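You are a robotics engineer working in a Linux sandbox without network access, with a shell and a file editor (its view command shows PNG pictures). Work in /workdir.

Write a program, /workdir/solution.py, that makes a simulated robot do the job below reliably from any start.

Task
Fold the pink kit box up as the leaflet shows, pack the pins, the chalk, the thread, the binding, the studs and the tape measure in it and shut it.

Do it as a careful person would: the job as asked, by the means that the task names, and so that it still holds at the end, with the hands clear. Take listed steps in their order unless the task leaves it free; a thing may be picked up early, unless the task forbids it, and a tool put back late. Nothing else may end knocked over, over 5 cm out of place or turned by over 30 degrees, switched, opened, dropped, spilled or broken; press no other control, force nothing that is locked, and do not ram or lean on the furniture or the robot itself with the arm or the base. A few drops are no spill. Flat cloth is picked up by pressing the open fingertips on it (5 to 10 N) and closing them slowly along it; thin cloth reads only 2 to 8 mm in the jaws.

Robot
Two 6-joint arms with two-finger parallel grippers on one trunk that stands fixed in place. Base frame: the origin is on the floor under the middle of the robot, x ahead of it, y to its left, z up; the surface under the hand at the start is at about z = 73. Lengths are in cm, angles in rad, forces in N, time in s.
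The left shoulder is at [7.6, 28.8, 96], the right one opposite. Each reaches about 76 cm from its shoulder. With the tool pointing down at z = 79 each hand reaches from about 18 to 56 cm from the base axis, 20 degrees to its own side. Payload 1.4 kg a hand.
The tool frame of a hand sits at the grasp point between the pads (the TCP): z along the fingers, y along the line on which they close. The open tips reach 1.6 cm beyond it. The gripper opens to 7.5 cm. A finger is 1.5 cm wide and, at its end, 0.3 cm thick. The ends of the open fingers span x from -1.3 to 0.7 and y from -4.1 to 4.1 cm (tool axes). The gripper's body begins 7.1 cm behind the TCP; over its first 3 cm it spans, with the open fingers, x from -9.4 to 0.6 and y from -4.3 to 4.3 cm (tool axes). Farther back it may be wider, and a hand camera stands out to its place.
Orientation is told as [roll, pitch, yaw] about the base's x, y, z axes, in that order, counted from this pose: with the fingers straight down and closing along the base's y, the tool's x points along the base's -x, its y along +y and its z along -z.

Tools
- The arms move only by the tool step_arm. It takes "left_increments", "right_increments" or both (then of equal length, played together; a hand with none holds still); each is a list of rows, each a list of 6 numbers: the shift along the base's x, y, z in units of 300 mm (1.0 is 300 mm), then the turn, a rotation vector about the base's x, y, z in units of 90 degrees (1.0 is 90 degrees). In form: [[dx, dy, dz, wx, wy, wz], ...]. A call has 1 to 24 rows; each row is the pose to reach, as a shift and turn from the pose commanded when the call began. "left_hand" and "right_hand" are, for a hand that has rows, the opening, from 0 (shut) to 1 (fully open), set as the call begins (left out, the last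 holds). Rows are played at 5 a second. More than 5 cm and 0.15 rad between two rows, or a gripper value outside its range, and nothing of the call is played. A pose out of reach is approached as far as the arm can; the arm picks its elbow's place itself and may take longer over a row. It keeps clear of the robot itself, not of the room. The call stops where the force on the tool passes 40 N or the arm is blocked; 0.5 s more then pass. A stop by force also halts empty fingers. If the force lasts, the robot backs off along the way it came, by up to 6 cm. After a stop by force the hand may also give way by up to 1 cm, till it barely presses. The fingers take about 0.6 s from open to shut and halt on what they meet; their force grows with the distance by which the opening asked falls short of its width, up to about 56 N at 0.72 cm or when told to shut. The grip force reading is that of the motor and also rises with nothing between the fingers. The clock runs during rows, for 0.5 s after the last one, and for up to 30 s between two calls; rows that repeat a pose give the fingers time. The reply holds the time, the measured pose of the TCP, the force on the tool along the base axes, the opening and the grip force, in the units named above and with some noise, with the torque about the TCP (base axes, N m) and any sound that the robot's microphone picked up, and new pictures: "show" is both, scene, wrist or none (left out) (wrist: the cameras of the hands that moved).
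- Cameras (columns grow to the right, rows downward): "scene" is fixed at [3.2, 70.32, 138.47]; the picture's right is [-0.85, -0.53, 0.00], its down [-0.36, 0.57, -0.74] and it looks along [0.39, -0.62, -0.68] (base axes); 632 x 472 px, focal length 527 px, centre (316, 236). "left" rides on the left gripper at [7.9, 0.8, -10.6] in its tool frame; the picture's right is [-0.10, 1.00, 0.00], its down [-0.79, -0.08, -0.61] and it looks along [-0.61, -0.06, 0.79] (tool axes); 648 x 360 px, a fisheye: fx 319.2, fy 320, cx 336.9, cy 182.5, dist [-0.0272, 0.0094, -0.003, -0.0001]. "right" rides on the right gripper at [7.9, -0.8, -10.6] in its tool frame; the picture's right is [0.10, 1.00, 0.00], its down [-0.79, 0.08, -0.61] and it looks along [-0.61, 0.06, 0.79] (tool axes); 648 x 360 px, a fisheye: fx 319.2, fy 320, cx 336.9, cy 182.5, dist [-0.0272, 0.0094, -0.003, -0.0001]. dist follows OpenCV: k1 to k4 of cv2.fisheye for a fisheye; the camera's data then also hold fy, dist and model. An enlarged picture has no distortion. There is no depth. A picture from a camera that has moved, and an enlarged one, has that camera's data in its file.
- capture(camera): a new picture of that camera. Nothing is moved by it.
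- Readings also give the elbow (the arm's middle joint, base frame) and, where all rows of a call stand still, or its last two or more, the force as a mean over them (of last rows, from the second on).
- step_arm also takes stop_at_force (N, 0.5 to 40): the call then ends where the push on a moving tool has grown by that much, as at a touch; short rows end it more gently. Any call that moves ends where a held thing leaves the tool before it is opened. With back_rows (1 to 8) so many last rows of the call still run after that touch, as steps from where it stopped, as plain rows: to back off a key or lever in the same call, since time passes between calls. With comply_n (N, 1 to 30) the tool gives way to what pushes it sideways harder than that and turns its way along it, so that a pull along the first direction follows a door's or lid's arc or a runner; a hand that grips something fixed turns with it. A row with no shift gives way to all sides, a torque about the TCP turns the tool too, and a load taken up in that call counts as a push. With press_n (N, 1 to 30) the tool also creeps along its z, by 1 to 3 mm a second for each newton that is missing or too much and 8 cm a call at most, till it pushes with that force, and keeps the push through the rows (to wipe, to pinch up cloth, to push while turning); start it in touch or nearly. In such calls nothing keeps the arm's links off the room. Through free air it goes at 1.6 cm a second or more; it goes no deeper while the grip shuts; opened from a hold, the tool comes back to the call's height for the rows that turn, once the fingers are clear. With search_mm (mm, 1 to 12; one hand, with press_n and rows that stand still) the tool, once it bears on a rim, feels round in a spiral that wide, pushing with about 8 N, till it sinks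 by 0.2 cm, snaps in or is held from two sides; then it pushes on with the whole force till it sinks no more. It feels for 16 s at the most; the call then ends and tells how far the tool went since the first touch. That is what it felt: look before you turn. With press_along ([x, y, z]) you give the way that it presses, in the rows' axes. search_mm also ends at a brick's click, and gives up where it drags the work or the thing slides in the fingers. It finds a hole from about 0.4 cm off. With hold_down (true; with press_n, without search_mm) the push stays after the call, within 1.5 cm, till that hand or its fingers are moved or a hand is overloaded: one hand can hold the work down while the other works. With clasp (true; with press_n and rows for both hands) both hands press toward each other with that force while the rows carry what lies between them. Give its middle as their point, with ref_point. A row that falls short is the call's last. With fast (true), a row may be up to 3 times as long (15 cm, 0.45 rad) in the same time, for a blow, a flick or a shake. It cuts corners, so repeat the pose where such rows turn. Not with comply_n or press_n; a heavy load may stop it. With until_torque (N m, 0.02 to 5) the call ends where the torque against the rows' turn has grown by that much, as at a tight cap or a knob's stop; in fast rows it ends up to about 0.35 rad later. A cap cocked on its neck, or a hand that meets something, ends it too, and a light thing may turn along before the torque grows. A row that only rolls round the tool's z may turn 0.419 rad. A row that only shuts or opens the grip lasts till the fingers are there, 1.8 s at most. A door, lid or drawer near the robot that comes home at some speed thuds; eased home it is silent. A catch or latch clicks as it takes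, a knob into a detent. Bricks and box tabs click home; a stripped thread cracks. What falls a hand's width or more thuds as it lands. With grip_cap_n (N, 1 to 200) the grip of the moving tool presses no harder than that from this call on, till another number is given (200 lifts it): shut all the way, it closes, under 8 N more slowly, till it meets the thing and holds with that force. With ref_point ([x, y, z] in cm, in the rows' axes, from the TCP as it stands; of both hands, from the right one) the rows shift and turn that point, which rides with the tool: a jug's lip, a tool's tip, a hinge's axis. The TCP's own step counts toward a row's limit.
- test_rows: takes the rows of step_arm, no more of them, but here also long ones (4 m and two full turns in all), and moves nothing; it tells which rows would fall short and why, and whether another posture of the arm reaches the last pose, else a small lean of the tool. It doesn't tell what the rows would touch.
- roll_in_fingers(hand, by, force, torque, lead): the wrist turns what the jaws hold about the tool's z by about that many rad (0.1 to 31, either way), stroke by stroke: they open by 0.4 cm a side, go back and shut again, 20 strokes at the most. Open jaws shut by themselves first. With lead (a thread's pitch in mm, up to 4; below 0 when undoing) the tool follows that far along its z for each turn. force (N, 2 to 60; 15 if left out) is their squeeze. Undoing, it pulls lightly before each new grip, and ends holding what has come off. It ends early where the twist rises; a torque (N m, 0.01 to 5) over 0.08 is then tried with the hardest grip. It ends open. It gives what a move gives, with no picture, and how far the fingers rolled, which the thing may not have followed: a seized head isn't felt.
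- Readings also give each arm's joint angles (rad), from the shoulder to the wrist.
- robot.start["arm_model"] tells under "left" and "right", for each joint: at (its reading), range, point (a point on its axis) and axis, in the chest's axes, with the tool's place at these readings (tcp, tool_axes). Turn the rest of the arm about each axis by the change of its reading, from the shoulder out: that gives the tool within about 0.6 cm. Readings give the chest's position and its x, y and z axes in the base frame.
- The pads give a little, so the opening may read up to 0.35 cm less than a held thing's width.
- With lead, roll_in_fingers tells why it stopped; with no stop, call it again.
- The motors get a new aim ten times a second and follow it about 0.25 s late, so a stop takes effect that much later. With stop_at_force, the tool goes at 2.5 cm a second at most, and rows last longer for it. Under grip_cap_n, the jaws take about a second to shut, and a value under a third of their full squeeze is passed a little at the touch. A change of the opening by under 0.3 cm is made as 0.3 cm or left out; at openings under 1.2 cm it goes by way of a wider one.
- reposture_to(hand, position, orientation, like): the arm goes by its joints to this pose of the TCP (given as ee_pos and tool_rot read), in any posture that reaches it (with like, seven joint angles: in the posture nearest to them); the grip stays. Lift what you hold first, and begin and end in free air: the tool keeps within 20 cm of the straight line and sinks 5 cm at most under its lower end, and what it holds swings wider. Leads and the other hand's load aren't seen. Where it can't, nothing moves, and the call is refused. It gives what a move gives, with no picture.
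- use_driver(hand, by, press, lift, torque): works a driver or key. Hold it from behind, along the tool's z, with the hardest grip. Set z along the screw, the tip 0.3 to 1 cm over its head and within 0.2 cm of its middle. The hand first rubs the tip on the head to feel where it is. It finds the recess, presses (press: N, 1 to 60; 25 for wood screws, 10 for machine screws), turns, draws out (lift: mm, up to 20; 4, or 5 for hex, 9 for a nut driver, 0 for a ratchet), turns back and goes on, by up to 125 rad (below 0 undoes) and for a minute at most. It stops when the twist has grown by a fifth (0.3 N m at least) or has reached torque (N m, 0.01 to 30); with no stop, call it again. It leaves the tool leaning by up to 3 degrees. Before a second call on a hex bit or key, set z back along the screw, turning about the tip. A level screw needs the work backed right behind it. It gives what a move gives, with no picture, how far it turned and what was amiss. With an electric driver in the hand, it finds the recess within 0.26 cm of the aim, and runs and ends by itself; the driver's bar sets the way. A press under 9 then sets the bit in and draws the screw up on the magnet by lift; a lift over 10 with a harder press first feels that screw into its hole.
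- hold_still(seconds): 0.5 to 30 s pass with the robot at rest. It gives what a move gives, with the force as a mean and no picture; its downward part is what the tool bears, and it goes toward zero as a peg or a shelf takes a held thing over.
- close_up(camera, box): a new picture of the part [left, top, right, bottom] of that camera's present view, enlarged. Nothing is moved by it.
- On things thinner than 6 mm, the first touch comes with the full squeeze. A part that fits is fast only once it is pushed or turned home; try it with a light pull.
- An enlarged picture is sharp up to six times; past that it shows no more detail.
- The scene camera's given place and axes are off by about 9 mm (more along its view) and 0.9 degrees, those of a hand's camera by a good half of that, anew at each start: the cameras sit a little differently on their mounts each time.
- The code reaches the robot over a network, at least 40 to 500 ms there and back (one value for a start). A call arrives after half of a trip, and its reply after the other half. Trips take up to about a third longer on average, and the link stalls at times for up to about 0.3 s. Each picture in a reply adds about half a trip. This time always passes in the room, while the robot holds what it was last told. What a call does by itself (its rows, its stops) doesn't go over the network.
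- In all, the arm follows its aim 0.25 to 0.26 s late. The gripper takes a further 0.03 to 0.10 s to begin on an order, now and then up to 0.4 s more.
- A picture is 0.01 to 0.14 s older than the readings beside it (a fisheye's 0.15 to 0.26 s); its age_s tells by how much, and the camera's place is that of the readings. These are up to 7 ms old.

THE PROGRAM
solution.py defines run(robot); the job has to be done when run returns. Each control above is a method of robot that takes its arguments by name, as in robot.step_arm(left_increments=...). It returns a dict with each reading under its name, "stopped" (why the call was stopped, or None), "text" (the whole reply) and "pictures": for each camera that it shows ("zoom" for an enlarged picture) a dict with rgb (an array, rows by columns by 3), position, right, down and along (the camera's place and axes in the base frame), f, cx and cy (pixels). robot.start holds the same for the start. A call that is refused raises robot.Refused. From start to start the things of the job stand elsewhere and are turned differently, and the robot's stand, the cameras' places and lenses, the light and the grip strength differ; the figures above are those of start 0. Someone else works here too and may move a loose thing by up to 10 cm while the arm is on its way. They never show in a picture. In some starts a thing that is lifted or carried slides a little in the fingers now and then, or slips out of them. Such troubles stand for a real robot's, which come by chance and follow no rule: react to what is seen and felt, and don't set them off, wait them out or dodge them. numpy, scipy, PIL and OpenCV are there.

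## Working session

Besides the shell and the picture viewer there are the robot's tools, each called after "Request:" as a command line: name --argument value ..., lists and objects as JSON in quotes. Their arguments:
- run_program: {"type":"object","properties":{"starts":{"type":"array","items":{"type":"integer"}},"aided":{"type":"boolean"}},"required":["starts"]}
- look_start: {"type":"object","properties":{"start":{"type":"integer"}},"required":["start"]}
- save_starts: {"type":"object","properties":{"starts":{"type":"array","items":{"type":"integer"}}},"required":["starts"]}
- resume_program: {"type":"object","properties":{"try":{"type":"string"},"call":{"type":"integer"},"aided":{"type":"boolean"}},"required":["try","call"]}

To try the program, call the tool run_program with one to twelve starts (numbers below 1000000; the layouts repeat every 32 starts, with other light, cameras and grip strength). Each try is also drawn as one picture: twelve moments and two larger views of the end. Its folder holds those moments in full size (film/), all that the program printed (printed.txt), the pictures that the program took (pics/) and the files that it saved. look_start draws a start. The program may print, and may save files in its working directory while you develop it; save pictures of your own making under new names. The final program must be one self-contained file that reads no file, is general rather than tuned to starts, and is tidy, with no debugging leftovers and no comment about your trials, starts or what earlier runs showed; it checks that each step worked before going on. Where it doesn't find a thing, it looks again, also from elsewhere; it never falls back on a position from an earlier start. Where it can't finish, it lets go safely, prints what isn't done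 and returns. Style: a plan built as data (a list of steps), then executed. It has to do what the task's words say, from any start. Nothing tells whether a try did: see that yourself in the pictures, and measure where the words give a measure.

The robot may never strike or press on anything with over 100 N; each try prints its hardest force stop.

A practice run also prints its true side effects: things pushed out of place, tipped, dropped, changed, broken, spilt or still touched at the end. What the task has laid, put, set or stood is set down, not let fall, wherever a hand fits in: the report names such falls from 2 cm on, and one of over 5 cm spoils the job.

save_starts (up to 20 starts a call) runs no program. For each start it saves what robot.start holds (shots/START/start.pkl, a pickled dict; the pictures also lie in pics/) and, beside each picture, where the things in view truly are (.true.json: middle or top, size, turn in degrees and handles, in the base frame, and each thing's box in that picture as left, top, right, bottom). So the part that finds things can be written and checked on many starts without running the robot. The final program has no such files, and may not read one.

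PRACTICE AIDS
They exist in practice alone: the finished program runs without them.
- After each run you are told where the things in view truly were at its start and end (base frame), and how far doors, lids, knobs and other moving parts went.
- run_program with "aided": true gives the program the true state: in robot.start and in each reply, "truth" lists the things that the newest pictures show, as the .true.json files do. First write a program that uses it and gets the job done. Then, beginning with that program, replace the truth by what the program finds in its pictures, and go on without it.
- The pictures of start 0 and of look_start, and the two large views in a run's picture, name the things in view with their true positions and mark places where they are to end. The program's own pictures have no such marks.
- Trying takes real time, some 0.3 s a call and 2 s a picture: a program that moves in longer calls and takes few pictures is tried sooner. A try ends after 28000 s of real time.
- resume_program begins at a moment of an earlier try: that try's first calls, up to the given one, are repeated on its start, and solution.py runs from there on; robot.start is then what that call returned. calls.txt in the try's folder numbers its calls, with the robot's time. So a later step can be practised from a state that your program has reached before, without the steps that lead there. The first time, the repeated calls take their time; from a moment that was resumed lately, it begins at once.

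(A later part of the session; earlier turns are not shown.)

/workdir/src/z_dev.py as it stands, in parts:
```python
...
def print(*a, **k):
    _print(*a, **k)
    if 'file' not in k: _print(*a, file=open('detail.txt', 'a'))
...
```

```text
truly, parts that move: pink kit box front wall turns from 90 (shut) to 0 (open) degrees: -0 at the start, -0.2 to 90.6 on the way, 89.4 at the end; pink kit box wall top turns from 90 (shut) to 0 (open) degrees: -0 at the start, -0.8 to 86.9 on the way, 84.6 at the end; pink kit box inner wall turns from 90 (shut) to 0 (open) degrees: -0 at the start, -0 to 125.1 on the way, 94.5 at the end; pink kit box left front ear turns from 90 (shut) to 0 (open) degrees: -0 at the start, -18.3 to 147.7 on the way, 89.6 at the end; pink kit box left side turns from 90 (shut) to 0 (open) degrees: 0 at the start, 0 to 144.1 on the way, 89.9 at the end; pink kit box right front ear turns from 90 (shut) to 0 (open) degrees: -0 at the start, -19 to 154.3 on the way, 89.6 at the end; pink kit box right side turns from 90 (shut) to 0 (open) degrees: 0 at the start, 0 to 144.4 on the way, 90 at the end; pink kit box lid turns from 90 (shut) to 0 (open) degrees: 0 at the start, -0.2 to 93.9 on the way, 93.9 at the end
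The box is folded, packed and shut.
cpu 132

start 163: the program ran to its end; ended at 2198 s after 876 calls; force stops 0; side effects: none; picture: runs/121_start163/film.png
truly, at the start (base frame, cm): pink kit box middle [35.7, 22.5, 73.1], turned -50.0 degrees; pins middle [30.2, -7.4, 74.8], turned 30.0 degrees; pink kit box inside top [35.9, 22.6, 73.3], turned -50.0 degrees; chalk middle [42.8, -11.2, 74.7], turned 20.0 degrees; thread middle [38.2, -23.5, 74.8], turned 34.0 degrees; binding middle [46.8, -19.2, 74.8], turned 23.0 degrees; studs middle [38.8, -3.1, 74.8], turned 26.0 degrees; tape measure middle [34.4, -15.3, 74.8], turned 26.0 degrees; pink kit box right front ear middle [35.8, 5.6, 73.1], turned to -0.0 degrees (shut 90.0, open 0.0); pink kit box wall top middle [25.5, 14.0, 73.1], turned to -0.0 degrees (shut 90.0, open 0.0); pink kit box front wall middle [27.6, 15.7, 73.1], turned to -0.0 degrees (shut 90.0, open 0.0); pink kit box inner wall middle [23.4, 12.3, 73.1], turned to -0.0 degrees (shut 90.0, open 0.0); pink kit box right side middle [44.1, 12.5, 73.1], turned to 0.0 degrees (shut 90.0, open 0.0); small work board middle [38.5, -13.3, 73.4], turned 26.0 degrees; pink kit box left front ear middle [19.1, 25.7, 73.1], turned to -0.0 degrees (shut 90.0, open 0.0); pink kit box right back ear middle [52.2, 19.2, 73.1], turned to 0.0 degrees (shut 90.0, open 0.0)
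truly, at the end (base frame, cm): pink kit box middle [30.2, 17.3, 73.2], turned -30.0 degrees; pins middle [23.4, 17.4, 74.2], turned 60.0 degrees; pink kit box inside top [30.3, 17.5, 73.3], turned -30.0 degrees; chalk middle [54.1, 21.3, 75.0], turned 60.0 degrees; thread middle [38.2, -23.5, 74.8], turned 34.0 degrees; binding middle [46.8, -19.2, 74.8], turned 23.0 degrees; studs middle [38.7, -2.7, 74.8], turned 24.0 degrees; tape measure middle [34.4, -15.3, 74.8], turned 26.0 degrees; pink kit box right back ear middle [41.1, 20.3, 75.6], turned to 85.1 degrees (shut 90.0, open 0.0); pink kit box right lid wing middle [49.4, 30.4, 75.0], turned to 93.2 degrees (shut 90.0, open 0.0); pink kit box left back ear middle [27.3, 28.3, 75.6], turned to 85.1 degrees (shut 90.0, open 0.0); pink kit box lid middle [40.5, 35.2, 73.1], turned to 0.0 degrees (shut 90.0, open 0.0); pink kit box back wall middle [35.5, 26.5, 73.2], turned to -0.1 degrees (shut 90.0, open 0.0); pink kit box left lid wing middle [31.9, 40.5, 75.0], turned to 92.9 degrees (shut 90.0, open 0.0); pink kit box lid flap middle [44.9, 42.7, 74.8], turned to 58.2 degrees (shut 90.0, open 0.0); pink kit box right side middle [39.4, 12.0, 75.6], turned to 89.8 degrees (shut 90.0, open 0.0)
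truly, parts that move: pink kit box right front ear turns from 90 (shut) to 0 (open) degrees: -0 at the start, -18.6 to 154.5 on the way, 89.6 at the end; pink kit box wall top turns from 90 (shut) to 0 (open) degrees: -0 at the start, -0.7 to 82.5 on the way, 81.4 at the end; pink kit box front wall turns from 90 (shut) to 0 (open) degrees: -0 at the start, -0.2 to 90.6 on the way, 89.5 at the end; pink kit box inner wall turns from 90 (shut) to 0 (open) degrees: -0 at the start, -0 to 127 on the way, 97.6 at the end; pink kit box right side turns from 90 (shut) to 0 (open) degrees: 0 at the start, 0 to 144.2 on the way, 89.8 at the end; pink kit box left front ear turns from 90 (shut) to 0 (open) degrees: -0 at the start, -18.4 to 147.4 on the way, 89.6 at the end; pink kit box right back ear turns from 90 (shut) to 0 (open) degrees: 0 at the start, -19 to 147.1 on the way, 85.1 at the end; pink kit box back wall turns from 90 (shut) to 0 (open) degrees: -0 at the start, -1.7 to 0.8 on the way, -0.1 at the end
While packing the chalk: the chalk lay elsewhere
While packing the chalk: the chalk lay elsewhere
While packing the chalk: the jaws did not close on the chalk
While packing the chalk: the chalk lay elsewhere
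While packing the chalk: the chalk lay elsewhere
While packing the chalk: the chalk lay elsewhere
While packing the chalk: the chalk does not lie still
While packing the chalk: the chalk lay elsewhere
Not done: packing the chalk, fetching the thread, packing the thread, fetching the binding, packing the binding, fetching the studs, packing the studs, fetching the tape measure, packing the tape measure, lifting the left wing, folding the left wing, lifting the right wing, folding the right wing, lifting the lid flap, folding the lid flap, squaring the back ears, raising the back wall, shutting the lid
cpu 173

start 165: the program ran to its end; ended at 1527 s after 641 calls; force stops 0; side effects: none; picture: runs/121_start165/film.png
truly, at the start (base frame, cm): pink kit box middle [32.2, 27.2, 73.1], turned -19.0 degrees; pins middle [26.8, -24.7, 74.8], turned 100.0 degrees; pink kit box inside top [32.3, 27.3, 73.3], turned -19.0 degrees; chalk middle [34.7, -14.2, 74.7], turned 90.0 degrees; thread middle [44.7, -22.8, 74.8], turned 104.0 degrees; binding middle [43.7, -13.2, 74.8], turned 93.0 degrees; studs middle [25.8, -15.2, 74.8], turned 96.0 degrees; tape measure middle [35.7, -23.5, 74.8], turned 96.0 degrees; pink kit box inner wall middle [27.1, 12.0, 73.1], turned to -0.0 degrees (shut 90.0, open 0.0); pink kit box wall top middle [27.9, 14.6, 73.1], turned to -0.0 degrees (shut 90.0, open 0.0); pink kit box front wall middle [28.8, 17.2, 73.1], turned to -0.0 degrees (shut 90.0, open 0.0); pink kit box right front ear middle [41.1, 12.8, 73.1], turned to -0.0 degrees (shut 90.0, open 0.0); small work board middle [35.2, -19.0, 73.4], turned 96.0 degrees; pink kit box right side middle [44.6, 23.0, 73.1], turned to 0.0 degrees (shut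 90.0, open 0.0); pink kit box left front ear middle [16.4, 21.2, 73.1], turned to -0.0 degrees (shut 90.0, open 0.0); pink kit box left side middle [19.9, 31.4, 73.1], turned to 0.0 degrees (shut 90.0, open 0.0)
truly, at the end (base frame, cm): pink kit box back wall middle [30.4, 22.4, 75.6], turned to 87.5 degrees (shut 90.0, open 0.0); pink kit box lid middle [30.7, 14.8, 77.7], turned to 94.3 degrees (shut 90.0, open 0.0); pink kit box right lid wing middle [40.9, 15.0, 75.9], turned to 93.0 degrees (shut 90.0, open 0.0); pink kit box right side middle [41.4, 14.6, 75.6], turned to 89.7 degrees (shut 90.0, open 0.0); small work board middle [35.3, -18.9, 73.4], turned 96.0 degrees; pink kit box left back ear middle [22.5, 21.6, 75.6], turned to 89.5 degrees (shut 90.0, open 0.0); pink kit box wall top middle [31.1, 6.3, 78.0], turned to 84.1 degrees (shut 90.0, open 0.0); pink kit box inner wall middle [31.1, 6.7, 75.7], turned to 95.0 degrees (shut 90.0, open 0.0); pink kit box left lid wing middle [20.6, 14.1, 75.9], turned to 91.9 degrees (shut 90.0, open 0.0); pink kit box front wall middle [31.1, 5.9, 75.6], turned to 89.4 degrees (shut 90.0, open 0.0); pink kit box left side middle [20.1, 13.6, 75.6], turned to 89.6 degrees (shut 90.0, open 0.0)
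truly, parts that move: pink kit box inner wall turns from 90 (shut) to 0 (open) degrees: -0 at the start, -0 to 127 on the way, 95 at the end; pink kit box wall top turns from 90 (shut) to 0 (open) degrees: -0 at the start, -0.2 to 85.3 on the way, 84.1 at the end; pink kit box front wall turns from 90 (shut) to 0 (open) degrees: -0 at the start, -0.1 to 90.6 on the way, 89.4 at the end; pink kit box right front ear turns from 90 (shut) to 0 (open) degrees: -0 at the start, -20.2 to 154.1 on the way, 89.6 at the end; pink kit box right side turns from 90 (shut) to 0 (open) degrees: 0 at the start, 0 to 144.8 on the way, 89.7 at the end; pink kit box left front ear turns from 90 (shut) to 0 (open) degrees: -0 at the start, -17.8 to 147.9 on the way, 89.6 at the end; pink kit box left side turns from 90 (shut) to 0 (open) degrees: 0 at the start, 0 to 143.9 on the way, 89.6 at the end; pink kit box right back ear turns from 90 (shut) to 0 (open) degrees: 0 at the start, -20.6 to 154.8 on the way, 89.4 at the end
The box is folded, packed and shut.
cpu 137

start 166: the program ran to its end; ended at 1642 s after 691 calls; force stops 0; side effects: none; picture: runs/121_start166/film.png
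truly, at the start (base frame, cm): pink kit box middle [33.5, 21.8, 73.1], turned -94.0 degrees; pins middle [47.3, -28.2, 74.8], turned 178.0 degrees; pink kit box inside top [33.7, 21.7, 73.3], turned -94.0 degrees; chalk middle [38.7, -18.2, 74.7], turned 168.0 degrees; thread middle [49.3, -10.3, 74.8], turned -178.0 degrees; binding middle [39.7, -9.3, 74.8], turned 171.0 degrees; studs middle [37.7, -27.1, 74.8], turned 174.0 degrees; tape measure middle [48.1, -19.3, 74.8], turned 174.0 degrees; small work board middle [43.5, -18.7, 73.4], turned 174.0 degrees; pink kit box right front ear middle [21.9, 9.5, 73.1], turned to -0.0 degrees (shut 90.0, open 0.0); pink kit box right side middle [32.6, 8.7, 73.1], turned to 0.0 degrees (shut 90.0, open 0.0); pink kit box right back ear middle [43.1, 8.0, 73.1], turned to 0.0 degrees (shut 90.0, open 0.0); pink kit box front wall middle [23.0, 22.5, 73.1], turned to -0.0 degrees (shut 90.0, open 0.0); pink kit box wall top middle [20.2, 22.7, 73.1], turned to -0.0 degrees (shut 90.0, open 0.0); pink kit box inner wall middle [17.6, 22.9, 73.1], turned to -0.0 degrees (shut 90.0, open 0.0); pink kit box back wall middle [44.1, 21.0, 73.1], turned to -0.0 degrees (shut 90.0, open 0.0)
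truly, at the end (base frame, cm): pink kit box middle [35.8, 9.5, 73.1], turned 6.0 degrees; pink kit box back wall middle [34.9, 17.8, 75.6], turned to 87.5 degrees (shut 90.0, open 0.0); pink kit box lid middle [35.7, 10.2, 77.8], turned to 93.9 degrees (shut 90.0, open 0.0); small work board middle [43.5, -18.7, 73.4], turned 174.0 degrees; pink kit box left back ear middle [27.1, 16.5, 75.6], turned to 89.4 degrees (shut 90.0, open 0.0); pink kit box right lid wing middle [45.8, 11.0, 75.9], turned to 92.6 degrees (shut 90.0, open 0.0); pink kit box right side middle [46.4, 10.7, 75.6], turned to 89.5 degrees (shut 90.0, open 0.0); pink kit box left lid wing middle [25.7, 8.9, 75.9], turned to 92.7 degrees (shut 90.0, open 0.0); pink kit box wall top middle [36.6, 1.7, 78.0], turned to 83.4 degrees (shut 90.0, open 0.0); pink kit box left side middle [25.2, 8.4, 75.6], turned to 89.6 degrees (shut 90.0, open 0.0); pink kit box lid flap middle [36.5, 2.6, 75.6], turned to 85.8 degrees (shut 90.0, open 0.0); pink kit box inner wall middle [36.6, 2.1, 75.7], turned to 95.7 degrees (shut 90.0, open 0.0); pink kit box front wall middle [36.7, 1.4, 75.6], turned to 89.4 degrees (shut 90.0, open 0.0)
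truly, parts that move: pink kit box right front ear turns from 90 (shut) to 0 (open) degrees: -0 at the start, -19.1 to 153.9 on the way, 89.6 at the end; pink kit box right side turns from 90 (shut) to 0 (open) degrees: 0 at the start, 0 to 144.4 on the way, 89.5 at the end; pink kit box right back ear turns from 90 (shut) to 0 (open) degrees: 0 at the start, -19.4 to 154.2 on the way, 89.6 at the end; pink kit box front wall turns from 90 (shut) to 0 (open) degrees: -0 at the start, -0.2 to 90.6 on the way, 89.4 at the end; pink kit box wall top turns from 90 (shut) to 0 (open) degrees: -0 at the start, -0.3 to 84.5 on the way, 83.4 at the end; pink kit box inner wall turns from 90 (shut) to 0 (open) degrees: -0 at the start, -0 to 125.6 on the way, 95.7 at the end; pink kit box back wall turns from 90 (shut) to 0 (open) degrees: -0 at the start, -1.6 to 90.5 on the way, 87.5 at the end; pink kit box left back ear turns from 90 (shut) to 0 (open) degrees: 0 at the start, -17.5 to 145.9 on the way, 89.4 at the end
The box is folded, packed and shut.
cpu 138

start 167: the program ran to its end; ended at 1849 s after 785 calls; force stops 0; side effects: none; picture: runs/121_start167/film.png
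truly, at the start (base frame, cm): pink kit box middle [29.8, 8.7, 73.1], turned -71.0 degrees; pins middle [30.0, -22.8, 74.8], turned 62.0 degrees; pink kit box inside top [29.9, 8.8, 73.3], turned -71.0 degrees; chalk middle [42.7, -19.3, 74.7], turned 52.0 degrees; thread middle [45.4, -32.2, 74.8], turned 66.0 degrees; binding middle [50.4, -24.0, 74.8], turned 55.0 degrees; studs middle [35.0, -14.6, 74.8], turned 58.0 degrees; tape measure middle [37.8, -27.3, 74.8], turned 58.0 degrees; pink kit box right front ear middle [23.9, -7.1, 73.1], turned to -0.0 degrees (shut 90.0, open 0.0); pink kit box right side middle [34.0, -3.6, 73.1], turned to 0.0 degrees (shut 90.0, open 0.0); pink kit box front wall middle [19.8, 5.3, 73.1], turned to -0.0 degrees (shut 90.0, open 0.0); pink kit box wall top middle [17.2, 4.4, 73.1], turned to -0.0 degrees (shut 90.0, open 0.0); pink kit box inner wall middle [14.7, 3.5, 73.1], turned to -0.0 degrees (shut 90.0, open 0.0); small work board middle [40.2, -23.4, 73.4], turned 58.0 degrees; pink kit box right back ear middle [44.0, -0.2, 73.1], turned to 0.0 degrees (shut 90.0, open 0.0); pink kit box back wall middle [39.8, 12.2, 73.1], turned to -0.0 degrees (shut 90.0, open 0.0)
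truly, at the end (base frame, cm): pink kit box middle [42.6, 4.8, 73.1], turned -4.0 degrees; pink kit box inside top [42.6, 5.0, 73.3], turned -4.0 degrees; small work board middle [40.2, -23.4, 73.4], turned 58.0 degrees; pink kit box back wall middle [43.3, 13.0, 75.6], turned to 87.5 degrees (shut 90.0, open 0.0); pink kit box left back ear middle [35.3, 13.2, 75.5], turned to 89.4 degrees (shut 90.0, open 0.0); pink kit box lid middle [42.7, 5.5, 77.6], turned to 94.9 degrees (shut 90.0, open 0.0); pink kit box left lid wing middle [32.6, 6.1, 75.8], turned to 92.4 degrees (shut 90.0, open 0.0); pink kit box wall top middle [42.0, -3.0, 78.0], turned to 84.1 degrees (shut 90.0, open 0.0); pink kit box left side middle [32.0, 5.6, 75.6], turned to 90.2 degrees (shut 90.0, open 0.0); pink kit box front wall middle [42.0, -3.4, 75.6], turned to 89.4 degrees (shut 90.0, open 0.0); pink kit box inner wall middle [42.0, -2.6, 75.7], turned to 95.0 degrees (shut 90.0, open 0.0); pink kit box right side middle [53.2, 4.0, 75.6], turned to 89.8 degrees (shut 90.0, open 0.0)
truly, parts that move: pink kit box right front ear turns from 90 (shut) to 0 (open) degrees: -0 at the start, -17.9 to 154.4 on the way, 89.6 at the end; pink kit box right side turns from 90 (shut) to 0 (open) degrees: 0 at the start, 0 to 143.9 on the way, 89.8 at the end; pink kit box front wall turns from 90 (shut) to 0 (open) degrees: -0 at the start, -0.2 to 90.7 on the way, 89.4 at the end; pink kit box wall top turns from 90 (shut) to 0 (open) degrees: -0 at the start, -0.8 to 85.7 on the way, 84.1 at the end; pink kit box inner wall turns from 90 (shut) to 0 (open) degrees: -0 at the start, -0.3 to 127.1 on the way, 95 at the end; pink kit box right back ear turns from 90 (shut) to 0 (open) degrees: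 0 at the start, -18.2 to 154.9 on the way, 89.4 at the end; pink kit box back wall turns from 90 (shut) to 0 (open) degrees: -0 at the start, -0.8 to 90.5 on the way, 87.5 at the end; pink kit box left lid wing turns from 90 (shut) to 0 (open) degrees: 0 at the start, 0 to 155.9 on the way, 92.4 at the end
While raising the front wall: there is no place at which it can be done
The box is folded, packed and shut.
cpu 139

start 168: the program ran to its end; ended at 1914 s after 682 calls; force stops 0; side effects: none; picture: runs/121_start168/film.png
truly, at the start (base frame, cm): pink kit box middle [36.0, 25.1, 73.1], turned 16.0 degrees; pins middle [38.5, -30.1, 74.8], turned 114.0 degrees; pink kit box inside top [36.0, 25.3, 73.3], turned 16.0 degrees; chalk middle [43.7, -18.0, 74.7], turned 104.0 degrees; thread middle [55.4, -24.0, 74.8], turned 118.0 degrees; binding middle [52.2, -15.0, 74.8], turned 107.0 degrees; studs middle [35.2, -21.0, 74.8], turned 110.0 degrees; tape measure middle [46.9, -26.9, 74.8], turned 110.0 degrees; pink kit box left front ear middle [26.5, 11.1, 73.1], turned to -0.0 degrees (shut 90.0, open 0.0); pink kit box inner wall middle [40.5, 9.8, 73.1], turned to -0.0 degrees (shut 90.0, open 0.0); pink kit box wall top middle [39.8, 12.3, 73.1], turned to -0.0 degrees (shut 90.0, open 0.0); pink kit box left side middle [23.5, 21.4, 73.1], turned to 0.0 degrees (shut 90.0, open 0.0); pink kit box front wall middle [39.0, 15.0, 73.1], turned to -0.0 degrees (shut 90.0, open 0.0); small work board middle [45.3, -22.5, 73.4], turned 110.0 degrees; pink kit box left back ear middle [20.5, 31.5, 73.1], turned to 0.0 degrees (shut 90.0, open 0.0); pink kit box right front ear middle [51.6, 18.5, 73.1], turned to -0.0 degrees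 (shut 90.0, open 0.0)
truly, at the end (base frame, cm): pink kit box middle [34.2, 5.8, 73.1], turned 6.0 degrees; small work board middle [45.3, -22.5, 73.4], turned 110.0 degrees; pink kit box back wall middle [33.4, 14.1, 75.6], turned to 87.5 degrees (shut 90.0, open 0.0); pink kit box lid middle [34.2, 6.6, 77.8], turned to 93.7 degrees (shut 90.0, open 0.0); pink kit box left back ear middle [25.5, 12.8, 75.6], turned to 89.4 degrees (shut 90.0, open 0.0); pink kit box right lid wing middle [44.3, 7.3, 75.9], turned to 92.7 degrees (shut 90.0, open 0.0); pink kit box right side middle [44.8, 6.9, 75.6], turned to 90.1 degrees (shut 90.0, open 0.0); pink kit box wall top middle [35.0, -2.0, 78.0], turned to 80.9 degrees (shut 90.0, open 0.0); pink kit box front wall middle [35.1, -2.3, 75.6], turned to 89.5 degrees (shut 90.0, open 0.0); pink kit box inner wall middle [35.0, -1.6, 75.7], turned to 98.1 degrees (shut 90.0, open 0.0); pink kit box lid flap middle [35.0, -1.1, 75.7], turned to 86.1 degrees (shut 90.0, open 0.0); pink kit box left lid wing middle [24.1, 5.3, 75.9], turned to 91.9 degrees (shut 90.0, open 0.0); pink kit box left side middle [23.6, 4.8, 75.6], turned to 89.4 degrees (shut 90.0, open 0.0)
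truly, parts that move: pink kit box left front ear turns from 90 (shut) to 0 (open) degrees: -0 at the start, -17.1 to 147.2 on the way, 89.6 at the end; pink kit box inner wall turns from 90 (shut) to 0 (open) degrees: -0 at the start, -0 to 126.4 on the way, 98.1 at the end; pink kit box wall top turns from 90 (shut) to 0 (open) degrees: -0 at the start, -0 to 82.2 on the way, 80.9 at the end; pink kit box left side turns from 90 (shut) to 0 (open) degrees: 0 at the start, 0 to 143.6 on the way, 89.4 at the end; pink kit box front wall turns from 90 (shut) to 0 (open) degrees: -0 at the start, -0.2 to 90.6 on the way, 89.5 at the end; pink kit box left back ear turns from 90 (shut) to 0 (open) degrees: 0 at the start, -17.5 to 147.6 on the way, 89.4 at the end; pink kit box right front ear turns from 90 (shut) to 0 (open) degrees: -0 at the start, -21.9 to 154.6 on the way, 89.6 at the end; pink kit box back wall turns from 90 (shut) to 0 (open) degrees: -0 at the start, -0.7 to 90.5 on the way, 87.5 at the end
The box is folded, packed and shut.
cpu 140

start 169: the program ran to its end; ended at 1882 s after 743 calls; force stops 1, the hardest at 40 N; side effects: none; picture: runs/121_start169/film.png
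truly, at the start (base frame, cm): pink kit box middle [37.7, 15.1, 73.1], turned -76.0 degrees; pins middle [48.2, -16.6, 74.8], turned -49.0 degrees; pink kit box inside top [37.9, 15.1, 73.3], turned -76.0 degrees; chalk middle [46.8, -29.6, 74.7], turned -59.0 degrees; thread middle [33.8, -27.3, 74.8], turned -45.0 degrees; binding middle [39.6, -35.0, 74.8], turned -56.0 degrees; studs middle [54.0, -24.3, 74.8], turned -53.0 degrees; tape measure middle [41.1, -22.1, 74.8], turned -53.0 degrees; pink kit box right front ear middle [30.6, -0.2, 73.1], turned to -0.0 degrees (shut 90.0, open 0.0); small work board middle [43.9, -25.8, 73.4], turned -53.0 degrees; pink kit box wall top middle [24.8, 11.8, 73.1], turned to -0.0 degrees (shut 90.0, open 0.0); pink kit box inner wall middle [22.2, 11.1, 73.1], turned to -0.0 degrees (shut 90.0, open 0.0); pink kit box front wall middle [27.5, 12.5, 73.1], turned to -0.0 degrees (shut 90.0, open 0.0); pink kit box right side middle [41.0, 2.4, 73.1], turned to 0.0 degrees (shut 90.0, open 0.0); pink kit box left front ear middle [24.1, 25.1, 73.1], turned to -0.0 degrees (shut 90.0, open 0.0); pink kit box right back ear middle [51.2, 5.0, 73.1], turned to 0.0 degrees (shut 90.0, open 0.0)
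truly, at the end (base frame, cm): pink kit box inside top [38.9, 2.3, 73.3], turned 6.0 degrees; small work board middle [43.9, -25.8, 73.4], turned -53.0 degrees; pink kit box back wall middle [38.1, 10.4, 75.6], turned to 87.4 degrees (shut 90.0, open 0.0); pink kit box wall top middle [39.7, -5.6, 78.0], turned to 84.3 degrees (shut 90.0, open 0.0); pink kit box left back ear middle [30.2, 9.2, 75.6], turned to 89.4 degrees (shut 90.0, open 0.0); pink kit box front wall middle [39.8, -6.0, 75.6], turned to 89.4 degrees (shut 90.0, open 0.0); pink kit box lid middle [38.9, 2.9, 77.9], turned to 93.1 degrees (shut 90.0, open 0.0); pink kit box inner wall middle [39.7, -5.3, 75.7], turned to 94.8 degrees (shut 90.0, open 0.0); pink kit box lid flap middle [39.7, -4.8, 75.8], turned to 86.6 degrees (shut 90.0, open 0.0); pink kit box right side middle [49.5, 3.3, 75.6], turned to 90.4 degrees (shut 90.0, open 0.0); pink kit box left lid wing middle [28.8, 1.5, 76.0], turned to 92.1 degrees (shut 90.0, open 0.0); pink kit box left side middle [28.3, 1.1, 75.6], turned to 89.5 degrees (shut 90.0, open 0.0)
truly, parts that move: pink kit box right front ear turns from 90 (shut) to 0 (open) degrees: -0 at the start, -17.4 to 154.6 on the way, 89.6 at the end; pink kit box wall top turns from 90 (shut) to 0 (open) degrees: -0 at the start, -1.1 to 87 on the way, 84.3 at the end; pink kit box inner wall turns from 90 (shut) to 0 (open) degrees: -0 at the start, -0 to 126.8 on the way, 94.8 at the end; pink kit box front wall turns from 90 (shut) to 0 (open) degrees: -0 at the start, -0.2 to 90.6 on the way, 89.4 at the end; pink kit box right side turns from 90 (shut) to 0 (open) degrees: 0 at the start, 0 to 143.7 on the way, 90.4 at the end; pink kit box left front ear turns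 from 90 (shut) to 0 (open) degrees: -0 at the start, -14.7 to 147 on the way, 89.6 at the end; pink kit box right back ear turns from 90 (shut) to 0 (open) degrees: 0 at the start, -17.7 to 154.7 on the way, 89.4 at the end; pink kit box left back ear turns from 90 (shut) to 0 (open) degrees: 0 at the start, -14.9 to 147.3 on the way, 89.4 at the end
While lifting the left side: stopped in row 6 (left hand): the force on the tool passed its limit at 40 N (the readings are from after the stop); the commanded pose is now the measured one
While folding the right wing: the flap has slipped out
The box is folded, packed and shut.
cpu 175

start 170: the program ran to its end; ended at 2019 s after 749 calls; force stops 1, the hardest at 40 N; side effects: none; picture: runs/121_start170/film.png
truly, at the start (base frame, cm): pink kit box middle [41.5, 18.7, 73.1], turned -75.0 degrees; pins middle [55.8, -4.3, 74.8], turned -77.0 degrees; pink kit box inside top [41.7, 18.7, 73.3], turned -75.0 degrees; chalk middle [48.5, -15.2, 74.7], turned -87.0 degrees; thread middle [38.0, -7.3, 74.8], turned -73.0 degrees; binding middle [39.6, -16.7, 74.8], turned -84.0 degrees; studs middle [57.4, -13.7, 74.8], turned -81.0 degrees; tape measure middle [46.9, -6.0, 74.8], turned -81.0 degrees; pink kit box front wall middle [31.3, 15.9, 73.1], turned to -0.0 degrees (shut 90.0, open 0.0); pink kit box wall top middle [28.7, 15.2, 73.1], turned to -0.0 degrees (shut 90.0, open 0.0); pink kit box inner wall middle [26.1, 14.5, 73.1], turned to -0.0 degrees (shut 90.0, open 0.0); pink kit box right front ear middle [34.6, 3.3, 73.1], turned to -0.0 degrees (shut 90.0, open 0.0); pink kit box right side middle [44.9, 6.1, 73.1], turned to 0.0 degrees (shut 90.0, open 0.0); pink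 kit box left front ear middle [27.7, 28.5, 73.1], turned to -0.0 degrees (shut 90.0, open 0.0); pink kit box left side middle [38.1, 31.3, 73.1], turned to 0.0 degrees (shut 90.0, open 0.0); pink kit box back wall middle [51.7, 21.4, 73.1], turned to -0.0 degrees (shut 90.0, open 0.0)
truly, at the end (base frame, cm): pink kit box middle [33.9, 15.3, 73.1], turned 6.0 degrees; pink kit box lid middle [33.8, 16.0, 77.8], turned to 93.3 degrees (shut 90.0, open 0.0); pink kit box back wall middle [33.1, 23.6, 75.6], turned to 87.4 degrees (shut 90.0, open 0.0); pink kit box right lid wing middle [43.9, 16.7, 76.0], turned to 92.5 degrees (shut 90.0, open 0.0); pink kit box right side middle [44.5, 16.4, 75.6], turned to 89.3 degrees (shut 90.0, open 0.0); pink kit box left back ear middle [25.2, 22.4, 75.6], turned to 89.4 degrees (shut 90.0, open 0.0); pink kit box wall top middle [34.7, 7.5, 78.0], turned to 84.3 degrees (shut 90.0, open 0.0); pink kit box left lid wing middle [23.8, 14.8, 76.0], turned to 92.4 degrees (shut 90.0, open 0.0); pink kit box lid flap middle [34.6, 8.3, 75.8], turned to 86.4 degrees (shut 90.0, open 0.0); pink kit box inner wall middle [34.6, 7.9, 75.7], turned to 94.8 degrees (shut 90.0, open 0.0); pink kit box left side middle [23.3, 14.3, 75.6], turned to 89.3 degrees (shut 90.0, open 0.0); pink kit box front wall middle [34.7, 7.2, 75.6], turned to 89.4 degrees (shut 90.0, open 0.0); small work board middle [47.7, -10.5, 73.4], turned -81.0 degrees
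truly, parts that move: pink kit box front wall turns from 90 (shut) to 0 (open) degrees: -0 at the start, -0.2 to 90.6 on the way, 89.4 at the end; pink kit box wall top turns from 90 (shut) to 0 (open) degrees: -0 at the start, -0.5 to 86.6 on the way, 84.3 at the end; pink kit box inner wall turns from 90 (shut) to 0 (open) degrees: -0 at the start, -0 to 126.1 on the way, 94.8 at the end; pink kit box right front ear turns from 90 (shut) to 0 (open) degrees: -0 at the start, -18.8 to 154.5 on the way, 89.6 at the end; pink kit box right side turns from 90 (shut) to 0 (open) degrees: 0 at the start, 0 to 144.3 on the way, 89.3 at the end; pink kit box left front ear turns from 90 (shut) to 0 (open) degrees: -0 at the start, -16.3 to 147.2 on the way, 89.6 at the end; pink kit box left side turns from 90 (shut) to 0 (open) degrees: 0 at the start, 0 to 143.3 on the way, 89.3 at the end; pink kit box back wall turns from 90 (shut) to 0 (open) degrees: -0 at the start, -0.6 to 90.5 on the way, 87.4 at the end
While lifting the right side: stopped in row 4 (left hand): the force on the tool passed its limit at 40 N (the readings are from after the stop); the commanded pose is now the measured one
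While packing the studs: the studs lay elsewhere
The box is folded, packed and shut.
cpu 146

start 194: the program ran to its end; ended at 2257 s after 965 calls; force stops 2, the hardest at 40 N; side effects: none; picture: runs/121_start194/film.png
truly, at the start (base frame, cm): pink kit box middle [33.4, 25.7, 73.1], turned 11.0 degrees; pins middle [65.4, 2.1, 74.8], turned -80.0 degrees; pink kit box inside top [33.4, 25.9, 73.3], turned 11.0 degrees; chalk middle [57.4, -8.3, 74.7], turned -90.0 degrees; thread middle [47.5, 0.4, 74.8], turned -76.0 degrees; binding middle [48.4, -9.2, 74.8], turned -87.0 degrees; studs middle [66.3, -7.4, 74.8], turned -84.0 degrees; tape measure middle [56.4, 1.0, 74.8], turned -84.0 degrees; pink kit box front wall middle [35.5, 15.3, 73.1], turned to -0.0 degrees (shut 90.0, open 0.0); pink kit box wall top middle [36.1, 12.7, 73.1], turned to -0.0 degrees (shut 90.0, open 0.0); pink kit box inner wall middle [36.6, 10.0, 73.1], turned to -0.0 degrees (shut 90.0, open 0.0); pink kit box left side middle [20.6, 23.1, 73.1], turned to 0.0 degrees (shut 90.0, open 0.0); pink kit box left front ear middle [22.8, 12.6, 73.1], turned to -0.0 degrees (shut 90.0, open 0.0); pink kit box right side middle [46.2, 28.3, 73.1], turned to 0.0 degrees (shut 90.0, open 0.0); pink kit box right front ear middle [48.4, 17.8, 73.1], turned to -0.0 degrees (shut 90.0, open 0.0); pink kit box back wall middle [31.4, 36.1, 73.1], turned to -0.0 degrees (shut 90.0, open 0.0)
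truly, at the end (base frame, cm): pink kit box middle [32.4, 17.2, 73.1], turned 9.0 degrees; pink kit box inside top [32.3, 17.3, 73.3], turned 9.0 degrees; pink kit box lid middle [32.3, 17.9, 77.7], turned to 94.3 degrees (shut 90.0, open 0.0); pink kit box back wall middle [31.1, 25.3, 75.6], turned to 87.5 degrees (shut 90.0, open 0.0); pink kit box right side middle [42.9, 18.8, 75.6], turned to 89.6 degrees (shut 90.0, open 0.0); pink kit box left back ear middle [23.3, 23.7, 75.6], turned to 89.5 degrees (shut 90.0, open 0.0); pink kit box wall top middle [33.6, 9.4, 78.0], turned to 89.1 degrees (shut 90.0, open 0.0); kit box leaflet middle [55.7, 53.7, 86.3], turned -59.0 degrees; pink kit box lid flap middle [33.5, 10.2, 75.5], turned to 85.4 degrees (shut 90.0, open 0.0); pink kit box inner wall middle [33.5, 9.8, 75.6], turned to 90.1 degrees (shut 90.0, open 0.0); pink kit box front wall middle [33.6, 9.1, 75.6], turned to 89.4 degrees (shut 90.0, open 0.0); pink kit box left lid wing middle [22.3, 16.0, 75.8], turned to 92.1 degrees (shut 90.0, open 0.0); pink kit box left side middle [21.8, 15.5, 75.6], turned to 89.6 degrees (shut 90.0, open 0.0); pink kit box left front ear middle [25.9, 8.2, 75.6], turned to 89.6 degrees (shut 90.0, open 0.0)
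truly, parts that move: pink kit box front wall turns from 90 (shut) to 0 (open) degrees: -0 at the start, -0.2 to 90.6 on the way, 89.4 at the end; pink kit box wall top turns from 90 (shut) to 0 (open) degrees: -0 at the start, -0 to 93.6 on the way, 89.1 at the end; pink kit box inner wall turns from 90 (shut) to 0 (open) degrees: -0 at the start, -0 to 109.3 on the way, 90.1 at the end; pink kit box left side turns from 90 (shut) to 0 (open) degrees: 0 at the start, 0 to 142.8 on the way, 89.6 at the end; pink kit box left front ear turns from 90 (shut) to 0 (open) degrees: -0 at the start, -14.2 to 147.9 on the way, 89.6 at the end; pink kit box right side turns from 90 (shut) to 0 (open) degrees: 0 at the start, 0 to 145.7 on the way, 89.6 at the end; pink kit box right front ear turns from 90 (shut) to 0 (open) degrees: -0 at the start, -22.6 to 154.6 on the way, 89.6 at the end; pink kit box back wall turns from 90 (shut) to 0 (open) degrees: -0 at the start, -1.4 to 90.5 on the way, 87.5 at the end
While lifting the right side: stopped in row 6 (left hand): the force on the tool passed its limit at 40 N (the readings are from after the stop); the commanded pose is now the measured one
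While packing the pins: the pins lay elsewhere
While packing the thread: the thread lay elsewhere
The box is folded, packed and shut.
cpu 166

start 196: the program ran to its end; ended at 2417 s after 965 calls; force stops 1, the hardest at 40 N; side effects: none; picture: runs/121_start196/film.png
truly, at the start (base frame, cm): pink kit box middle [30.0, 17.3, 73.1], turned -55.0 degrees; pins middle [43.3, -11.4, 74.8], turned 114.0 degrees; pink kit box inside top [30.1, 17.4, 73.3], turned -55.0 degrees; chalk middle [48.6, 0.7, 74.7], turned 104.0 degrees; thread middle [60.3, -5.3, 74.8], turned 118.0 degrees; binding middle [57.0, 3.8, 74.8], turned 107.0 degrees; studs middle [40.1, -2.3, 74.8], turned 110.0 degrees; tape measure middle [51.7, -8.1, 74.8], turned 110.0 degrees; pink kit box back wall middle [38.7, 23.3, 73.1], turned to -0.0 degrees (shut 90.0, open 0.0); pink kit box right back ear middle [46.0, 12.5, 73.1], turned to 0.0 degrees (shut 90.0, open 0.0); pink kit box lid middle [47.0, 29.0, 73.1], turned to 0.0 degrees (shut 90.0, open 0.0); pink kit box right side middle [37.4, 6.5, 73.1], turned to 0.0 degrees (shut 90.0, open 0.0); pink kit box left back ear middle [31.2, 34.0, 73.1], turned to 0.0 degrees (shut 90.0, open 0.0); pink kit box right lid wing middle [54.0, 19.2, 73.1], turned to 0.0 degrees (shut 90.0, open 0.0); pink kit box left side middle [22.6, 28.1, 73.1], turned to 0.0 degrees (shut 90.0, open 0.0); pink kit box right front ear middle [28.5, 0.4, 73.1], turned to -0.0 degrees (shut 90.0, open 0.0)
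truly, at the end (base frame, cm): pink kit box middle [28.9, 18.1, 73.1], turned 6.0 degrees; pink kit box inside top [28.9, 18.3, 73.3], turned 6.0 degrees; pink kit box lid middle [28.9, 18.8, 77.8], turned to 93.8 degrees (shut 90.0, open 0.0); pink kit box right side middle [39.6, 19.2, 75.6], turned to 89.4 degrees (shut 90.0, open 0.0); pink kit box back wall middle [28.1, 26.3, 75.6], turned to 87.5 degrees (shut 90.0, open 0.0); pink kit box wall top middle [29.7, 10.3, 78.0], turned to 84.1 degrees (shut 90.0, open 0.0); pink kit box left back ear middle [20.2, 25.1, 75.6], turned to 89.4 degrees (shut 90.0, open 0.0); pink kit box lid flap middle [29.6, 11.1, 75.6], turned to 85.9 degrees (shut 90.0, open 0.0); pink kit box inner wall middle [29.7, 10.7, 75.7], turned to 95.0 degrees (shut 90.0, open 0.0); pink kit box front wall middle [29.7, 10.0, 75.6], turned to 89.4 degrees (shut 90.0, open 0.0); pink kit box left lid wing middle [18.8, 17.6, 75.9], turned to 92.7 degrees (shut 90.0, open 0.0); pink kit box left side middle [18.3, 17.1, 75.6], turned to 89.7 degrees (shut 90.0, open 0.0); kit box leaflet middle [57.4, 56.7, 86.3], turned -47.0 degrees
truly, parts that move: pink kit box back wall turns from 90 (shut) to 0 (open) degrees: -0 at the start, -1.8 to 90.5 on the way, 87.5 at the end; pink kit box right back ear turns from 90 (shut) to 0 (open) degrees: 0 at the start, -17.2 to 153.9 on the way, 89.4 at the end; pink kit box lid turns from 90 (shut) to 0 (open) degrees: 0 at the start, -0.1 to 93.8 on the way, 93.8 at the end; pink kit box right side turns from 90 (shut) to 0 (open) degrees: 0 at the start, 0 to 143.5 on the way, 89.4 at the end; pink kit box left back ear turns from 90 (shut) to 0 (open) degrees: 0 at the start, -22.5 to 145.6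 on the way, 89.4 at the end; pink kit box right lid wing turns from 90 (shut) to 0 (open) degrees: 0 at the start, 0 to 156 on the way, 92.2 at the end; pink kit box left side turns from 90 (shut) to 0 (open) degrees: 0 at the start, 0 to 145.6 on the way, 89.7 at the end; pink kit box right front ear turns from 90 (shut) to 0 (open) degrees: -0 at the start, -16.9 to 154.6 on the way, 89.6 at the end
While lifting the right side: stopped in row 8 (left hand): the force on the tool passed its limit at 40 N (the readings are from after the stop); the commanded pose is now the measured one
While packing the binding: the binding lay elsewhere
While packing the tape measure: the jaws did not close on the tape measure
While packing the tape measure: the tape measure lay elsewhere
The box is folded, packed and shut.
cpu 161
```

```bash
cd /workdir; cat runs/121_start*/widths.txt | awk '{k=$4" "$5" "$6" "$7; w[k]=w[k]" "$2} END {for (k in w) print k": "w[k]}' | python3 -c "
import sys,numpy as np
for l in sys.stdin:
    k,v=l.split(':'); v=np.sort(np.array(v.split(),float)); print(k,len(v),v[:6],np.median(v),v[-4:])"; awk '/== 19|== 20/{f=1} f' runs/121_start163/detail.txt | cut -c1-190 | head -120
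```

```text
flap is not between 178 [0.19 0.19 0.19 0.19 0.19 0.19] 0.22 [0.24 0.24 0.24 0.26]
ear has slipped out 46 [0.22 0.22 0.22 0.22 0.23 0.23] 0.24 [0.26 0.26 0.26 0.26]
flap has slipped out 210 [0.   0.18 0.18 0.18 0.18 0.18] 0.22 [0.29 0.29 0.3  0.31]
ear is not between 46 [0.22 0.22 0.22 0.22 0.22 0.23] 0.235 [0.26 0.26 0.26 0.26]
1331 == 20 packing the pins Hold(hand='right', pitch=0, turn=180, cant=0) 2.0
1338  thing pins True [0.03] [-0.2 -0.3 -0. ]  
1343  thing pins True [0.04] [-0.3 -0.4 -0.3]  
1343  rise -0.04 room 4.3 [0.09, 0.13, 0.11]
1354 see r 0.93 (35,15,5) e[ 0.4 -0.3 -0.4]
1360 see r 0.91 (35,15,5) e[ 0.5 -0.3 -0.4]
1360  thing pins True [0.12, 0.15] [ 0.3 -0.2  0. ]  [ -6.1  -3.2 450.5]
1363 == 22 packing the chalk Hold(hand='left', pitch=0, turn=0, cant=-4) 2.0
1375  thing chalk True [0.08] [ 0.3 -0.3 -0.9]  
1375  thing binding True [0.07] [ 0.  -0.1 -0.5]  
While packing the chalk: the chalk lay elsewhere
1441 see llrrs 0.94 (35,15,5) e[ 0.5 -0.3 -0.3]
1444 == 22 packing the chalk Hold(hand='left', pitch=0, turn=0, cant=-7) 2.0
1452  thing chalk True [0.09, 0.13] [-0.   0.4 -1.7]  
1452  thing studs True [0.04] [-0.1  0.1 -0. ]  
1457  thing chalk False [0.5, 0.52] [-0.6  2.   1.3] 83 
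1460  thing chalk False [0.41, 0.43] [-0.6  2.1 -0.7] 90 
1475  thing chalk True [0.54, 0.56, 0.06] [ 0.3 -2.  -3.1] 90 
While packing the chalk: the chalk lay elsewhere
1540 see llrrs 0.94 (35,15,5) e[ 0.5 -0.3 -0.3]
1543 == 22 packing the chalk Hold(hand='left', pitch=10, turn=0, cant=-10) 2.0
1550  thing chalk False [0.49, 0.5] [ 0.3 -2.  -3.1] 90 
1564  thing chalk True [0.57, 0.65, 0.09] [ 0.3 -2.  -4.1] 90 
1584  thing chalk False [0.54, 0.54] [ 0.3 -2.  -4.1] 90 
1587  thing chalk False [0.5, 0.5] [ 0.3 -2.  -4.1] 90 
1602  thing chalk True [0.58, 0.64, 0.06] [ 0.3 -2.  -3.9] 90 
1621  thing chalk False [0.46, 0.5] [ 0.3 -2.  -3.9] 90 
1621  rise -0.15 room 1.3 [0.01, 0.08, -0.05]
While packing the chalk: the jaws did not close on the chalk
1694 see llrrs 0.94 (35,15,5) e[ 0.5 -0.3 -0.3]
1697 slide ('right side', 0) [  34.7   15.  -355.3] [  30.7   17.  -391.3]
1712 see l 0.96 (35,15,5) e[ 0.5 -0.5 -0.3]
1727 see ls 0.96 (31,17,-31) e[ 0.5 -0.3 -0.8]
1729 == 22 packing the chalk Hold(hand='right', pitch=-24, turn=180, cant=0) 2.0
1738  thing chalk False [0.51, 0.58] [-0.2 -0.5  0.1] 90 
1745  thing chalk True [0.58, 0.63, 0.07] [ 0.4 -2.1  0.5] 90 
While packing the chalk: the chalk lay elsewhere
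1803 see llrrs 0.93 (31,17,-31) e[ 0.5 -0.2 -0.9] wt=84/81?
1806 == 21 fetching the chalk  2.0
1812  thing chalk True [0.16, 0.2] [ 0.  -1.2  2.8] 90 
1812  thing binding True [0.13, 0.16] [-0.5  0.5  1.9]  
1817  thing chalk False [] [ 0.2 -1.2  1.8] 90 
1820  thing chalk False [0.35, 0.39] [ 0.2 -1.2  1.8] 90 
1832  thing chalk True [0.62, 0.67, 0.07] [ 0.4 -2.1  0.2] 90 
1849  thing chalk False [] [ 0.4 -2.1  0.2] 90 
1849  rise -0.02 room -0.6 [0.05, 0.06, -0.01]
1864  thing chalk True [0.27, 0.32] [ 1.3 -0.8  9. ] 90 
1866 == 22 packing the chalk Hold(hand='left', pitch=0, turn=0, cant=0) 2.0
1871  thing chalk False [0.46, 0.48] [ 1.3 -0.8  9. ] 90 
1885  thing chalk True [0.52, 0.63, 0.21, 0.28] [  0.8  -1.3 -29.8] 90 
While packing the chalk: the chalk lay elsewhere
1942 see llrrs 0.91 (31,17,-31) e[ 0.5 -0.2 -0.9]
1944 == 22 packing the chalk Hold(hand='left', pitch=0, turn=180, cant=4) 2.0
1950  thing chalk False [0.68, 0.74] [  0.8  -1.3 -29.8] 90 
1954  thing chalk True [0.5, 0.56, 0.21, 0.28] [  0.9  -1.2 -30. ] 90 
1964  thing chalk True [0.29, 0.31] [  1.7  -0.6 -25.8] 90 
1967  thing chalk True [0.3, 0.3] [  2.5  -0.3 -22.6] 90 
While packing the chalk: the chalk lay elsewhere
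2024 see llrrs 0.92 (31,17,-31) e[ 0.5 -0.2 -0.8]
2027 == 22 packing the chalk Hold(hand='left', pitch=-12, turn=180, cant=0) 2.0
2032  thing chalk False [0.44, 0.46] [  2.5  -0.3 -22.6] 90 
2036  thing chalk True [0.52, 0.63, 0.18, 0.28] [  0.9  -1.4 -29.2] 90 
2046  thing chalk True [0.34, 0.35] [  1.9  -0.  -13.8] 90 
2050  thing chalk False [0.45, 0.46] [  1.9  -0.  -13.8] 90 
2054  thing chalk True [0.52, 0.6, 0.22, 0.25] [ 0.9 -1.3 43.8] 90 
2058  thing chalk True [0.28, 0.32] [ 0.7  0.5 21. ] 90 
2061  thing chalk False [0.45, 0.47] [ 0.7  0.5 21. ] 90 
2065  thing chalk True [0.52, 0.64, 0.21, 0.25] [ 0.8 -1.3 45.9] 90 
While packing the chalk: the chalk does not lie still
2123 see llrrs 0.92 (31,17,-31) e[ 0.5 -0.1 -0.8]
2125 == 22 packing the chalk Hold(hand='left', pitch=0, turn=0, cant=0) 2.0
2131  thing chalk False [0.67, 0.85] [ 0.8 -1.3 45.9] 90 
2141  thing chalk True [0.52, 0.6, 0.21, 0.26] [  0.9  -1.3 -29.8] 90 
While packing the chalk: the chalk lay elsewhere
2198 see llrrs 0.92 (31,17,-31) e[ 0.5 -0.1 -0.8]
Not done: packing the chalk, fetching the thread, packing the thread, fetching the binding, packing the binding, fetching the studs, packing the studs, fetching the tape measure, packing the
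cpu 173
```

```bash
cd /workdir; awk '/== 6 /{f=1} f' runs/121_start164/detail.txt | cut -c1-230 | head -70
```

```text
818 == 6 lifting the inner wall ([-3.5, -13.6], -1, 0) 2.0
825 see l 0.88 (33,30,14) e[0.7 0.1 0.1] lfe=86/86
844 see l 0.89 (33,30,14) e[ 0.8  0.2 -0. ] iw=10/8
846 == 6 lifting the inner wall ([-3.5, -13.6], -1, 0) 2.0
848 see l 0.85 (33,30,14) e[ 0.8  0.1 -0. ]
866 see l 0.91 (33,30,14) e[ 0.7  0.1 -0.1] iw=16/14
868 == 6 lifting the inner wall ([-3.5, -13.6], -1, 0) 2.0
871 see l 0.89 (33,30,14) e[ 0.7  0.1 -0.1]
888 see l 0.77 (33,30,14) e[ 0.8  0.2 -0.1] iw=36/21
890 slide ('right side', 0) [33.5 29.6 13.9] [29.5 25.6 -4.1]
900 see l 0.96 (34,30,14) e[0.9 0.2 0.1] iw=36/21
915 see ls 0.94 (29,26,-4) e[0.9 0.1 0.4] iw=22/21
915 slide ('right side', 10) [29.5 25.5 -3.6] [  29.5   35.5 -129.6]
920 see l 0.94 (29,26,-4) e[0.9 0.2 0.5]
940 see ls 0.95 (30,36,-129) e[0.8 0.1 0.1] lbe=-10/-9?
945 == 7 raising the front wall ([-3.5, -13.6], 1, 0) 0.9
957 see r 0.83 !fw5/12 !rfe1/11 (30,36,-129) e[0.8 0.1 0.1]
970 see l 0.87 (30,36,-129) e[0.9 0.1 0.2]
1000 see lr 0.91 (34,35,-129) e[0.9 0.2 0.9] fw=4/5 iw=46/44
1029 slide ('left side', 0) [  33.6   35.1 -129.1] [  35.6   29.1 -309.1]
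1053 see l 0.84 (34,35,-129) e[1.  0.2 0.8]
1074 see ls 0.88 (36,29,51) e[0.8 0.3 0.3]
1082 == 7 raising the front wall ([0.0, -13.6], -1, -20) 1.1
1095 see r 0.85 !lw4/16 (36,29,51) e[0.9 0.3 0.5]
1107 see l 0.91 (36,29,51) e[0.9 0.2 0.4]
While raising the front wall: the arms would meet
1176 see llrrs 0.91 (35,29,51) e[0.8 0.2 0.3] iw=40/43
1180 == 7 raising the front wall ([3.5, -13.6], 1, 20) 0.9
1196 see r 0.82 !rs6/15 (35,29,51) e[0.8 0.1 0.2]
1200 STOP None ["right hand out of reach, approached as far as the arm can: row 10 (row 10: the arm would meet the robot's body; short by 0.4 cm and 0.017 rad)"]
While raising the front wall: the arm fell short
1261 see llrrs 0.89 (35,29,51) e[0.8 0.2 0.3]
1264 slide ('right side', 0) [  35.4   28.7 -308.7] [  29.4   22.7 -314.7]
1274 see l 0.88 (35,29,51) e[0.8 0.3 0.4]
1289 see ls 0.88 (29,23,45) e[0.9 0.2 0.4]
1289 slide ('right side', 0) [  29.4   22.6 -314.6] [  35.4   26.6 -326.6]
1298 see l 0.92 (29,23,45) e[1.  0.2 0.4]
1312 see ls 0.93 (35,26,33) e[0.9 0.4 0.5]
1312 slide ('left side', 0) [  35.1   26.5 -326.5] [  29.1   36.5 -164.5]
1324 see l 0.86 (35,26,33) e[0.8 0.3 0.5]
1345 see ls 0.93 (29,37,-165) e[0.9 0.1 0.2]
1352 == 7 raising the front wall ([0.0, -13.6], 1, 0) 0.8
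1365 see r 0.88 (29,37,-165) e[0.9 0.1 0.3]
1376 see l 0.98 (29,37,-165) e[0.9 0.  0.5]
1405 see lr 0.94 (29,37,-165) e[0.8 0.  0.1] fw=52/51 iw=20/26
1407 slide ('left side', 0) [  29.    36.9 -164.9] [  33.    34.9 -272.9]
1429 see l 0.84 (29,37,-165) e[ 1.  0. -0.]
1447 see ls 0.81 (33,35,88) e[ 0.8  0.1 -0.1] iw=19/26
1447 slide ('right side', 0) [  32.9   34.9 -272.1] [  32.9   30.9 -278.1]
1456 see l 0.89 (33,35,88) e[ 0.7  0.2 -0.1] iw=19/26
1470 see ls 0.83 (33,31,83) e[0.8 0.2 0.5]
1477 == 8 locking the inner wall ([-5.0, -8.2], -1, 0) 1.6
1486 see r 0.73 !rfe6/20 (33,31,83) e[0.9 0.2 0.5]
1492 STOP None ["right hand out of reach, approached as far as the arm can: row 12 (row 12: the arm would meet the robot's body; short by 0.8 cm and 0.017 rad)"]
While locking the inner wall: the arm fell short
1544 see llrrs 0.81 (33,31,83) e[0.9 0.1 0.7]
1549 == 8 locking the inner wall ([-5.0, -8.2], -1, 0) 1.6
1561 see r 0.73 !rfe6/20 (33,31,83) e[0.9 0.2 0.5]
1566 STOP None ["right hand out of reach, approached as far as the arm can: row 12 (row 12: the arm would meet the robot's body; short by 0.4 cm and 0.017 rad)"]
While locking the inner wall: the arm fell short
1618 see llrrs 0.82 !lf0/17 (33,31,83) e[0.9 0.1 0.8]
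1624 == 8 locking the inner wall ([-5.0, -8.2], -1, 0) 1.6
1635 see r 0.75 !rfe5/20 (33,31,83) e[0.9 0.1 0.6] fw=49/49
1641 STOP None ["right hand out of reach, approached as far as the arm can: row 12 (row 12: the arm would meet the robot's body; short by 0.7 cm and 0.017 rad)"]
While locking the inner wall: the arm fell short
1693 see llrrs 0.82 (33,31,83) e[0.9 0.1 0.7]
1698 == 8 locking the inner wall ([-5.0, -8.2], -1, 0) 1.6
1710 see r 0.73 !rfe5/20 (33,31,83) e[1.  0.2 0.7]
1715 STOP None ["right hand out of reach, approached as far as the arm can: row 12 (row 12: the arm would meet the robot's body; short by 0.8 cm and 0.017 rad)"]
While locking the inner wall: the arm fell short
```

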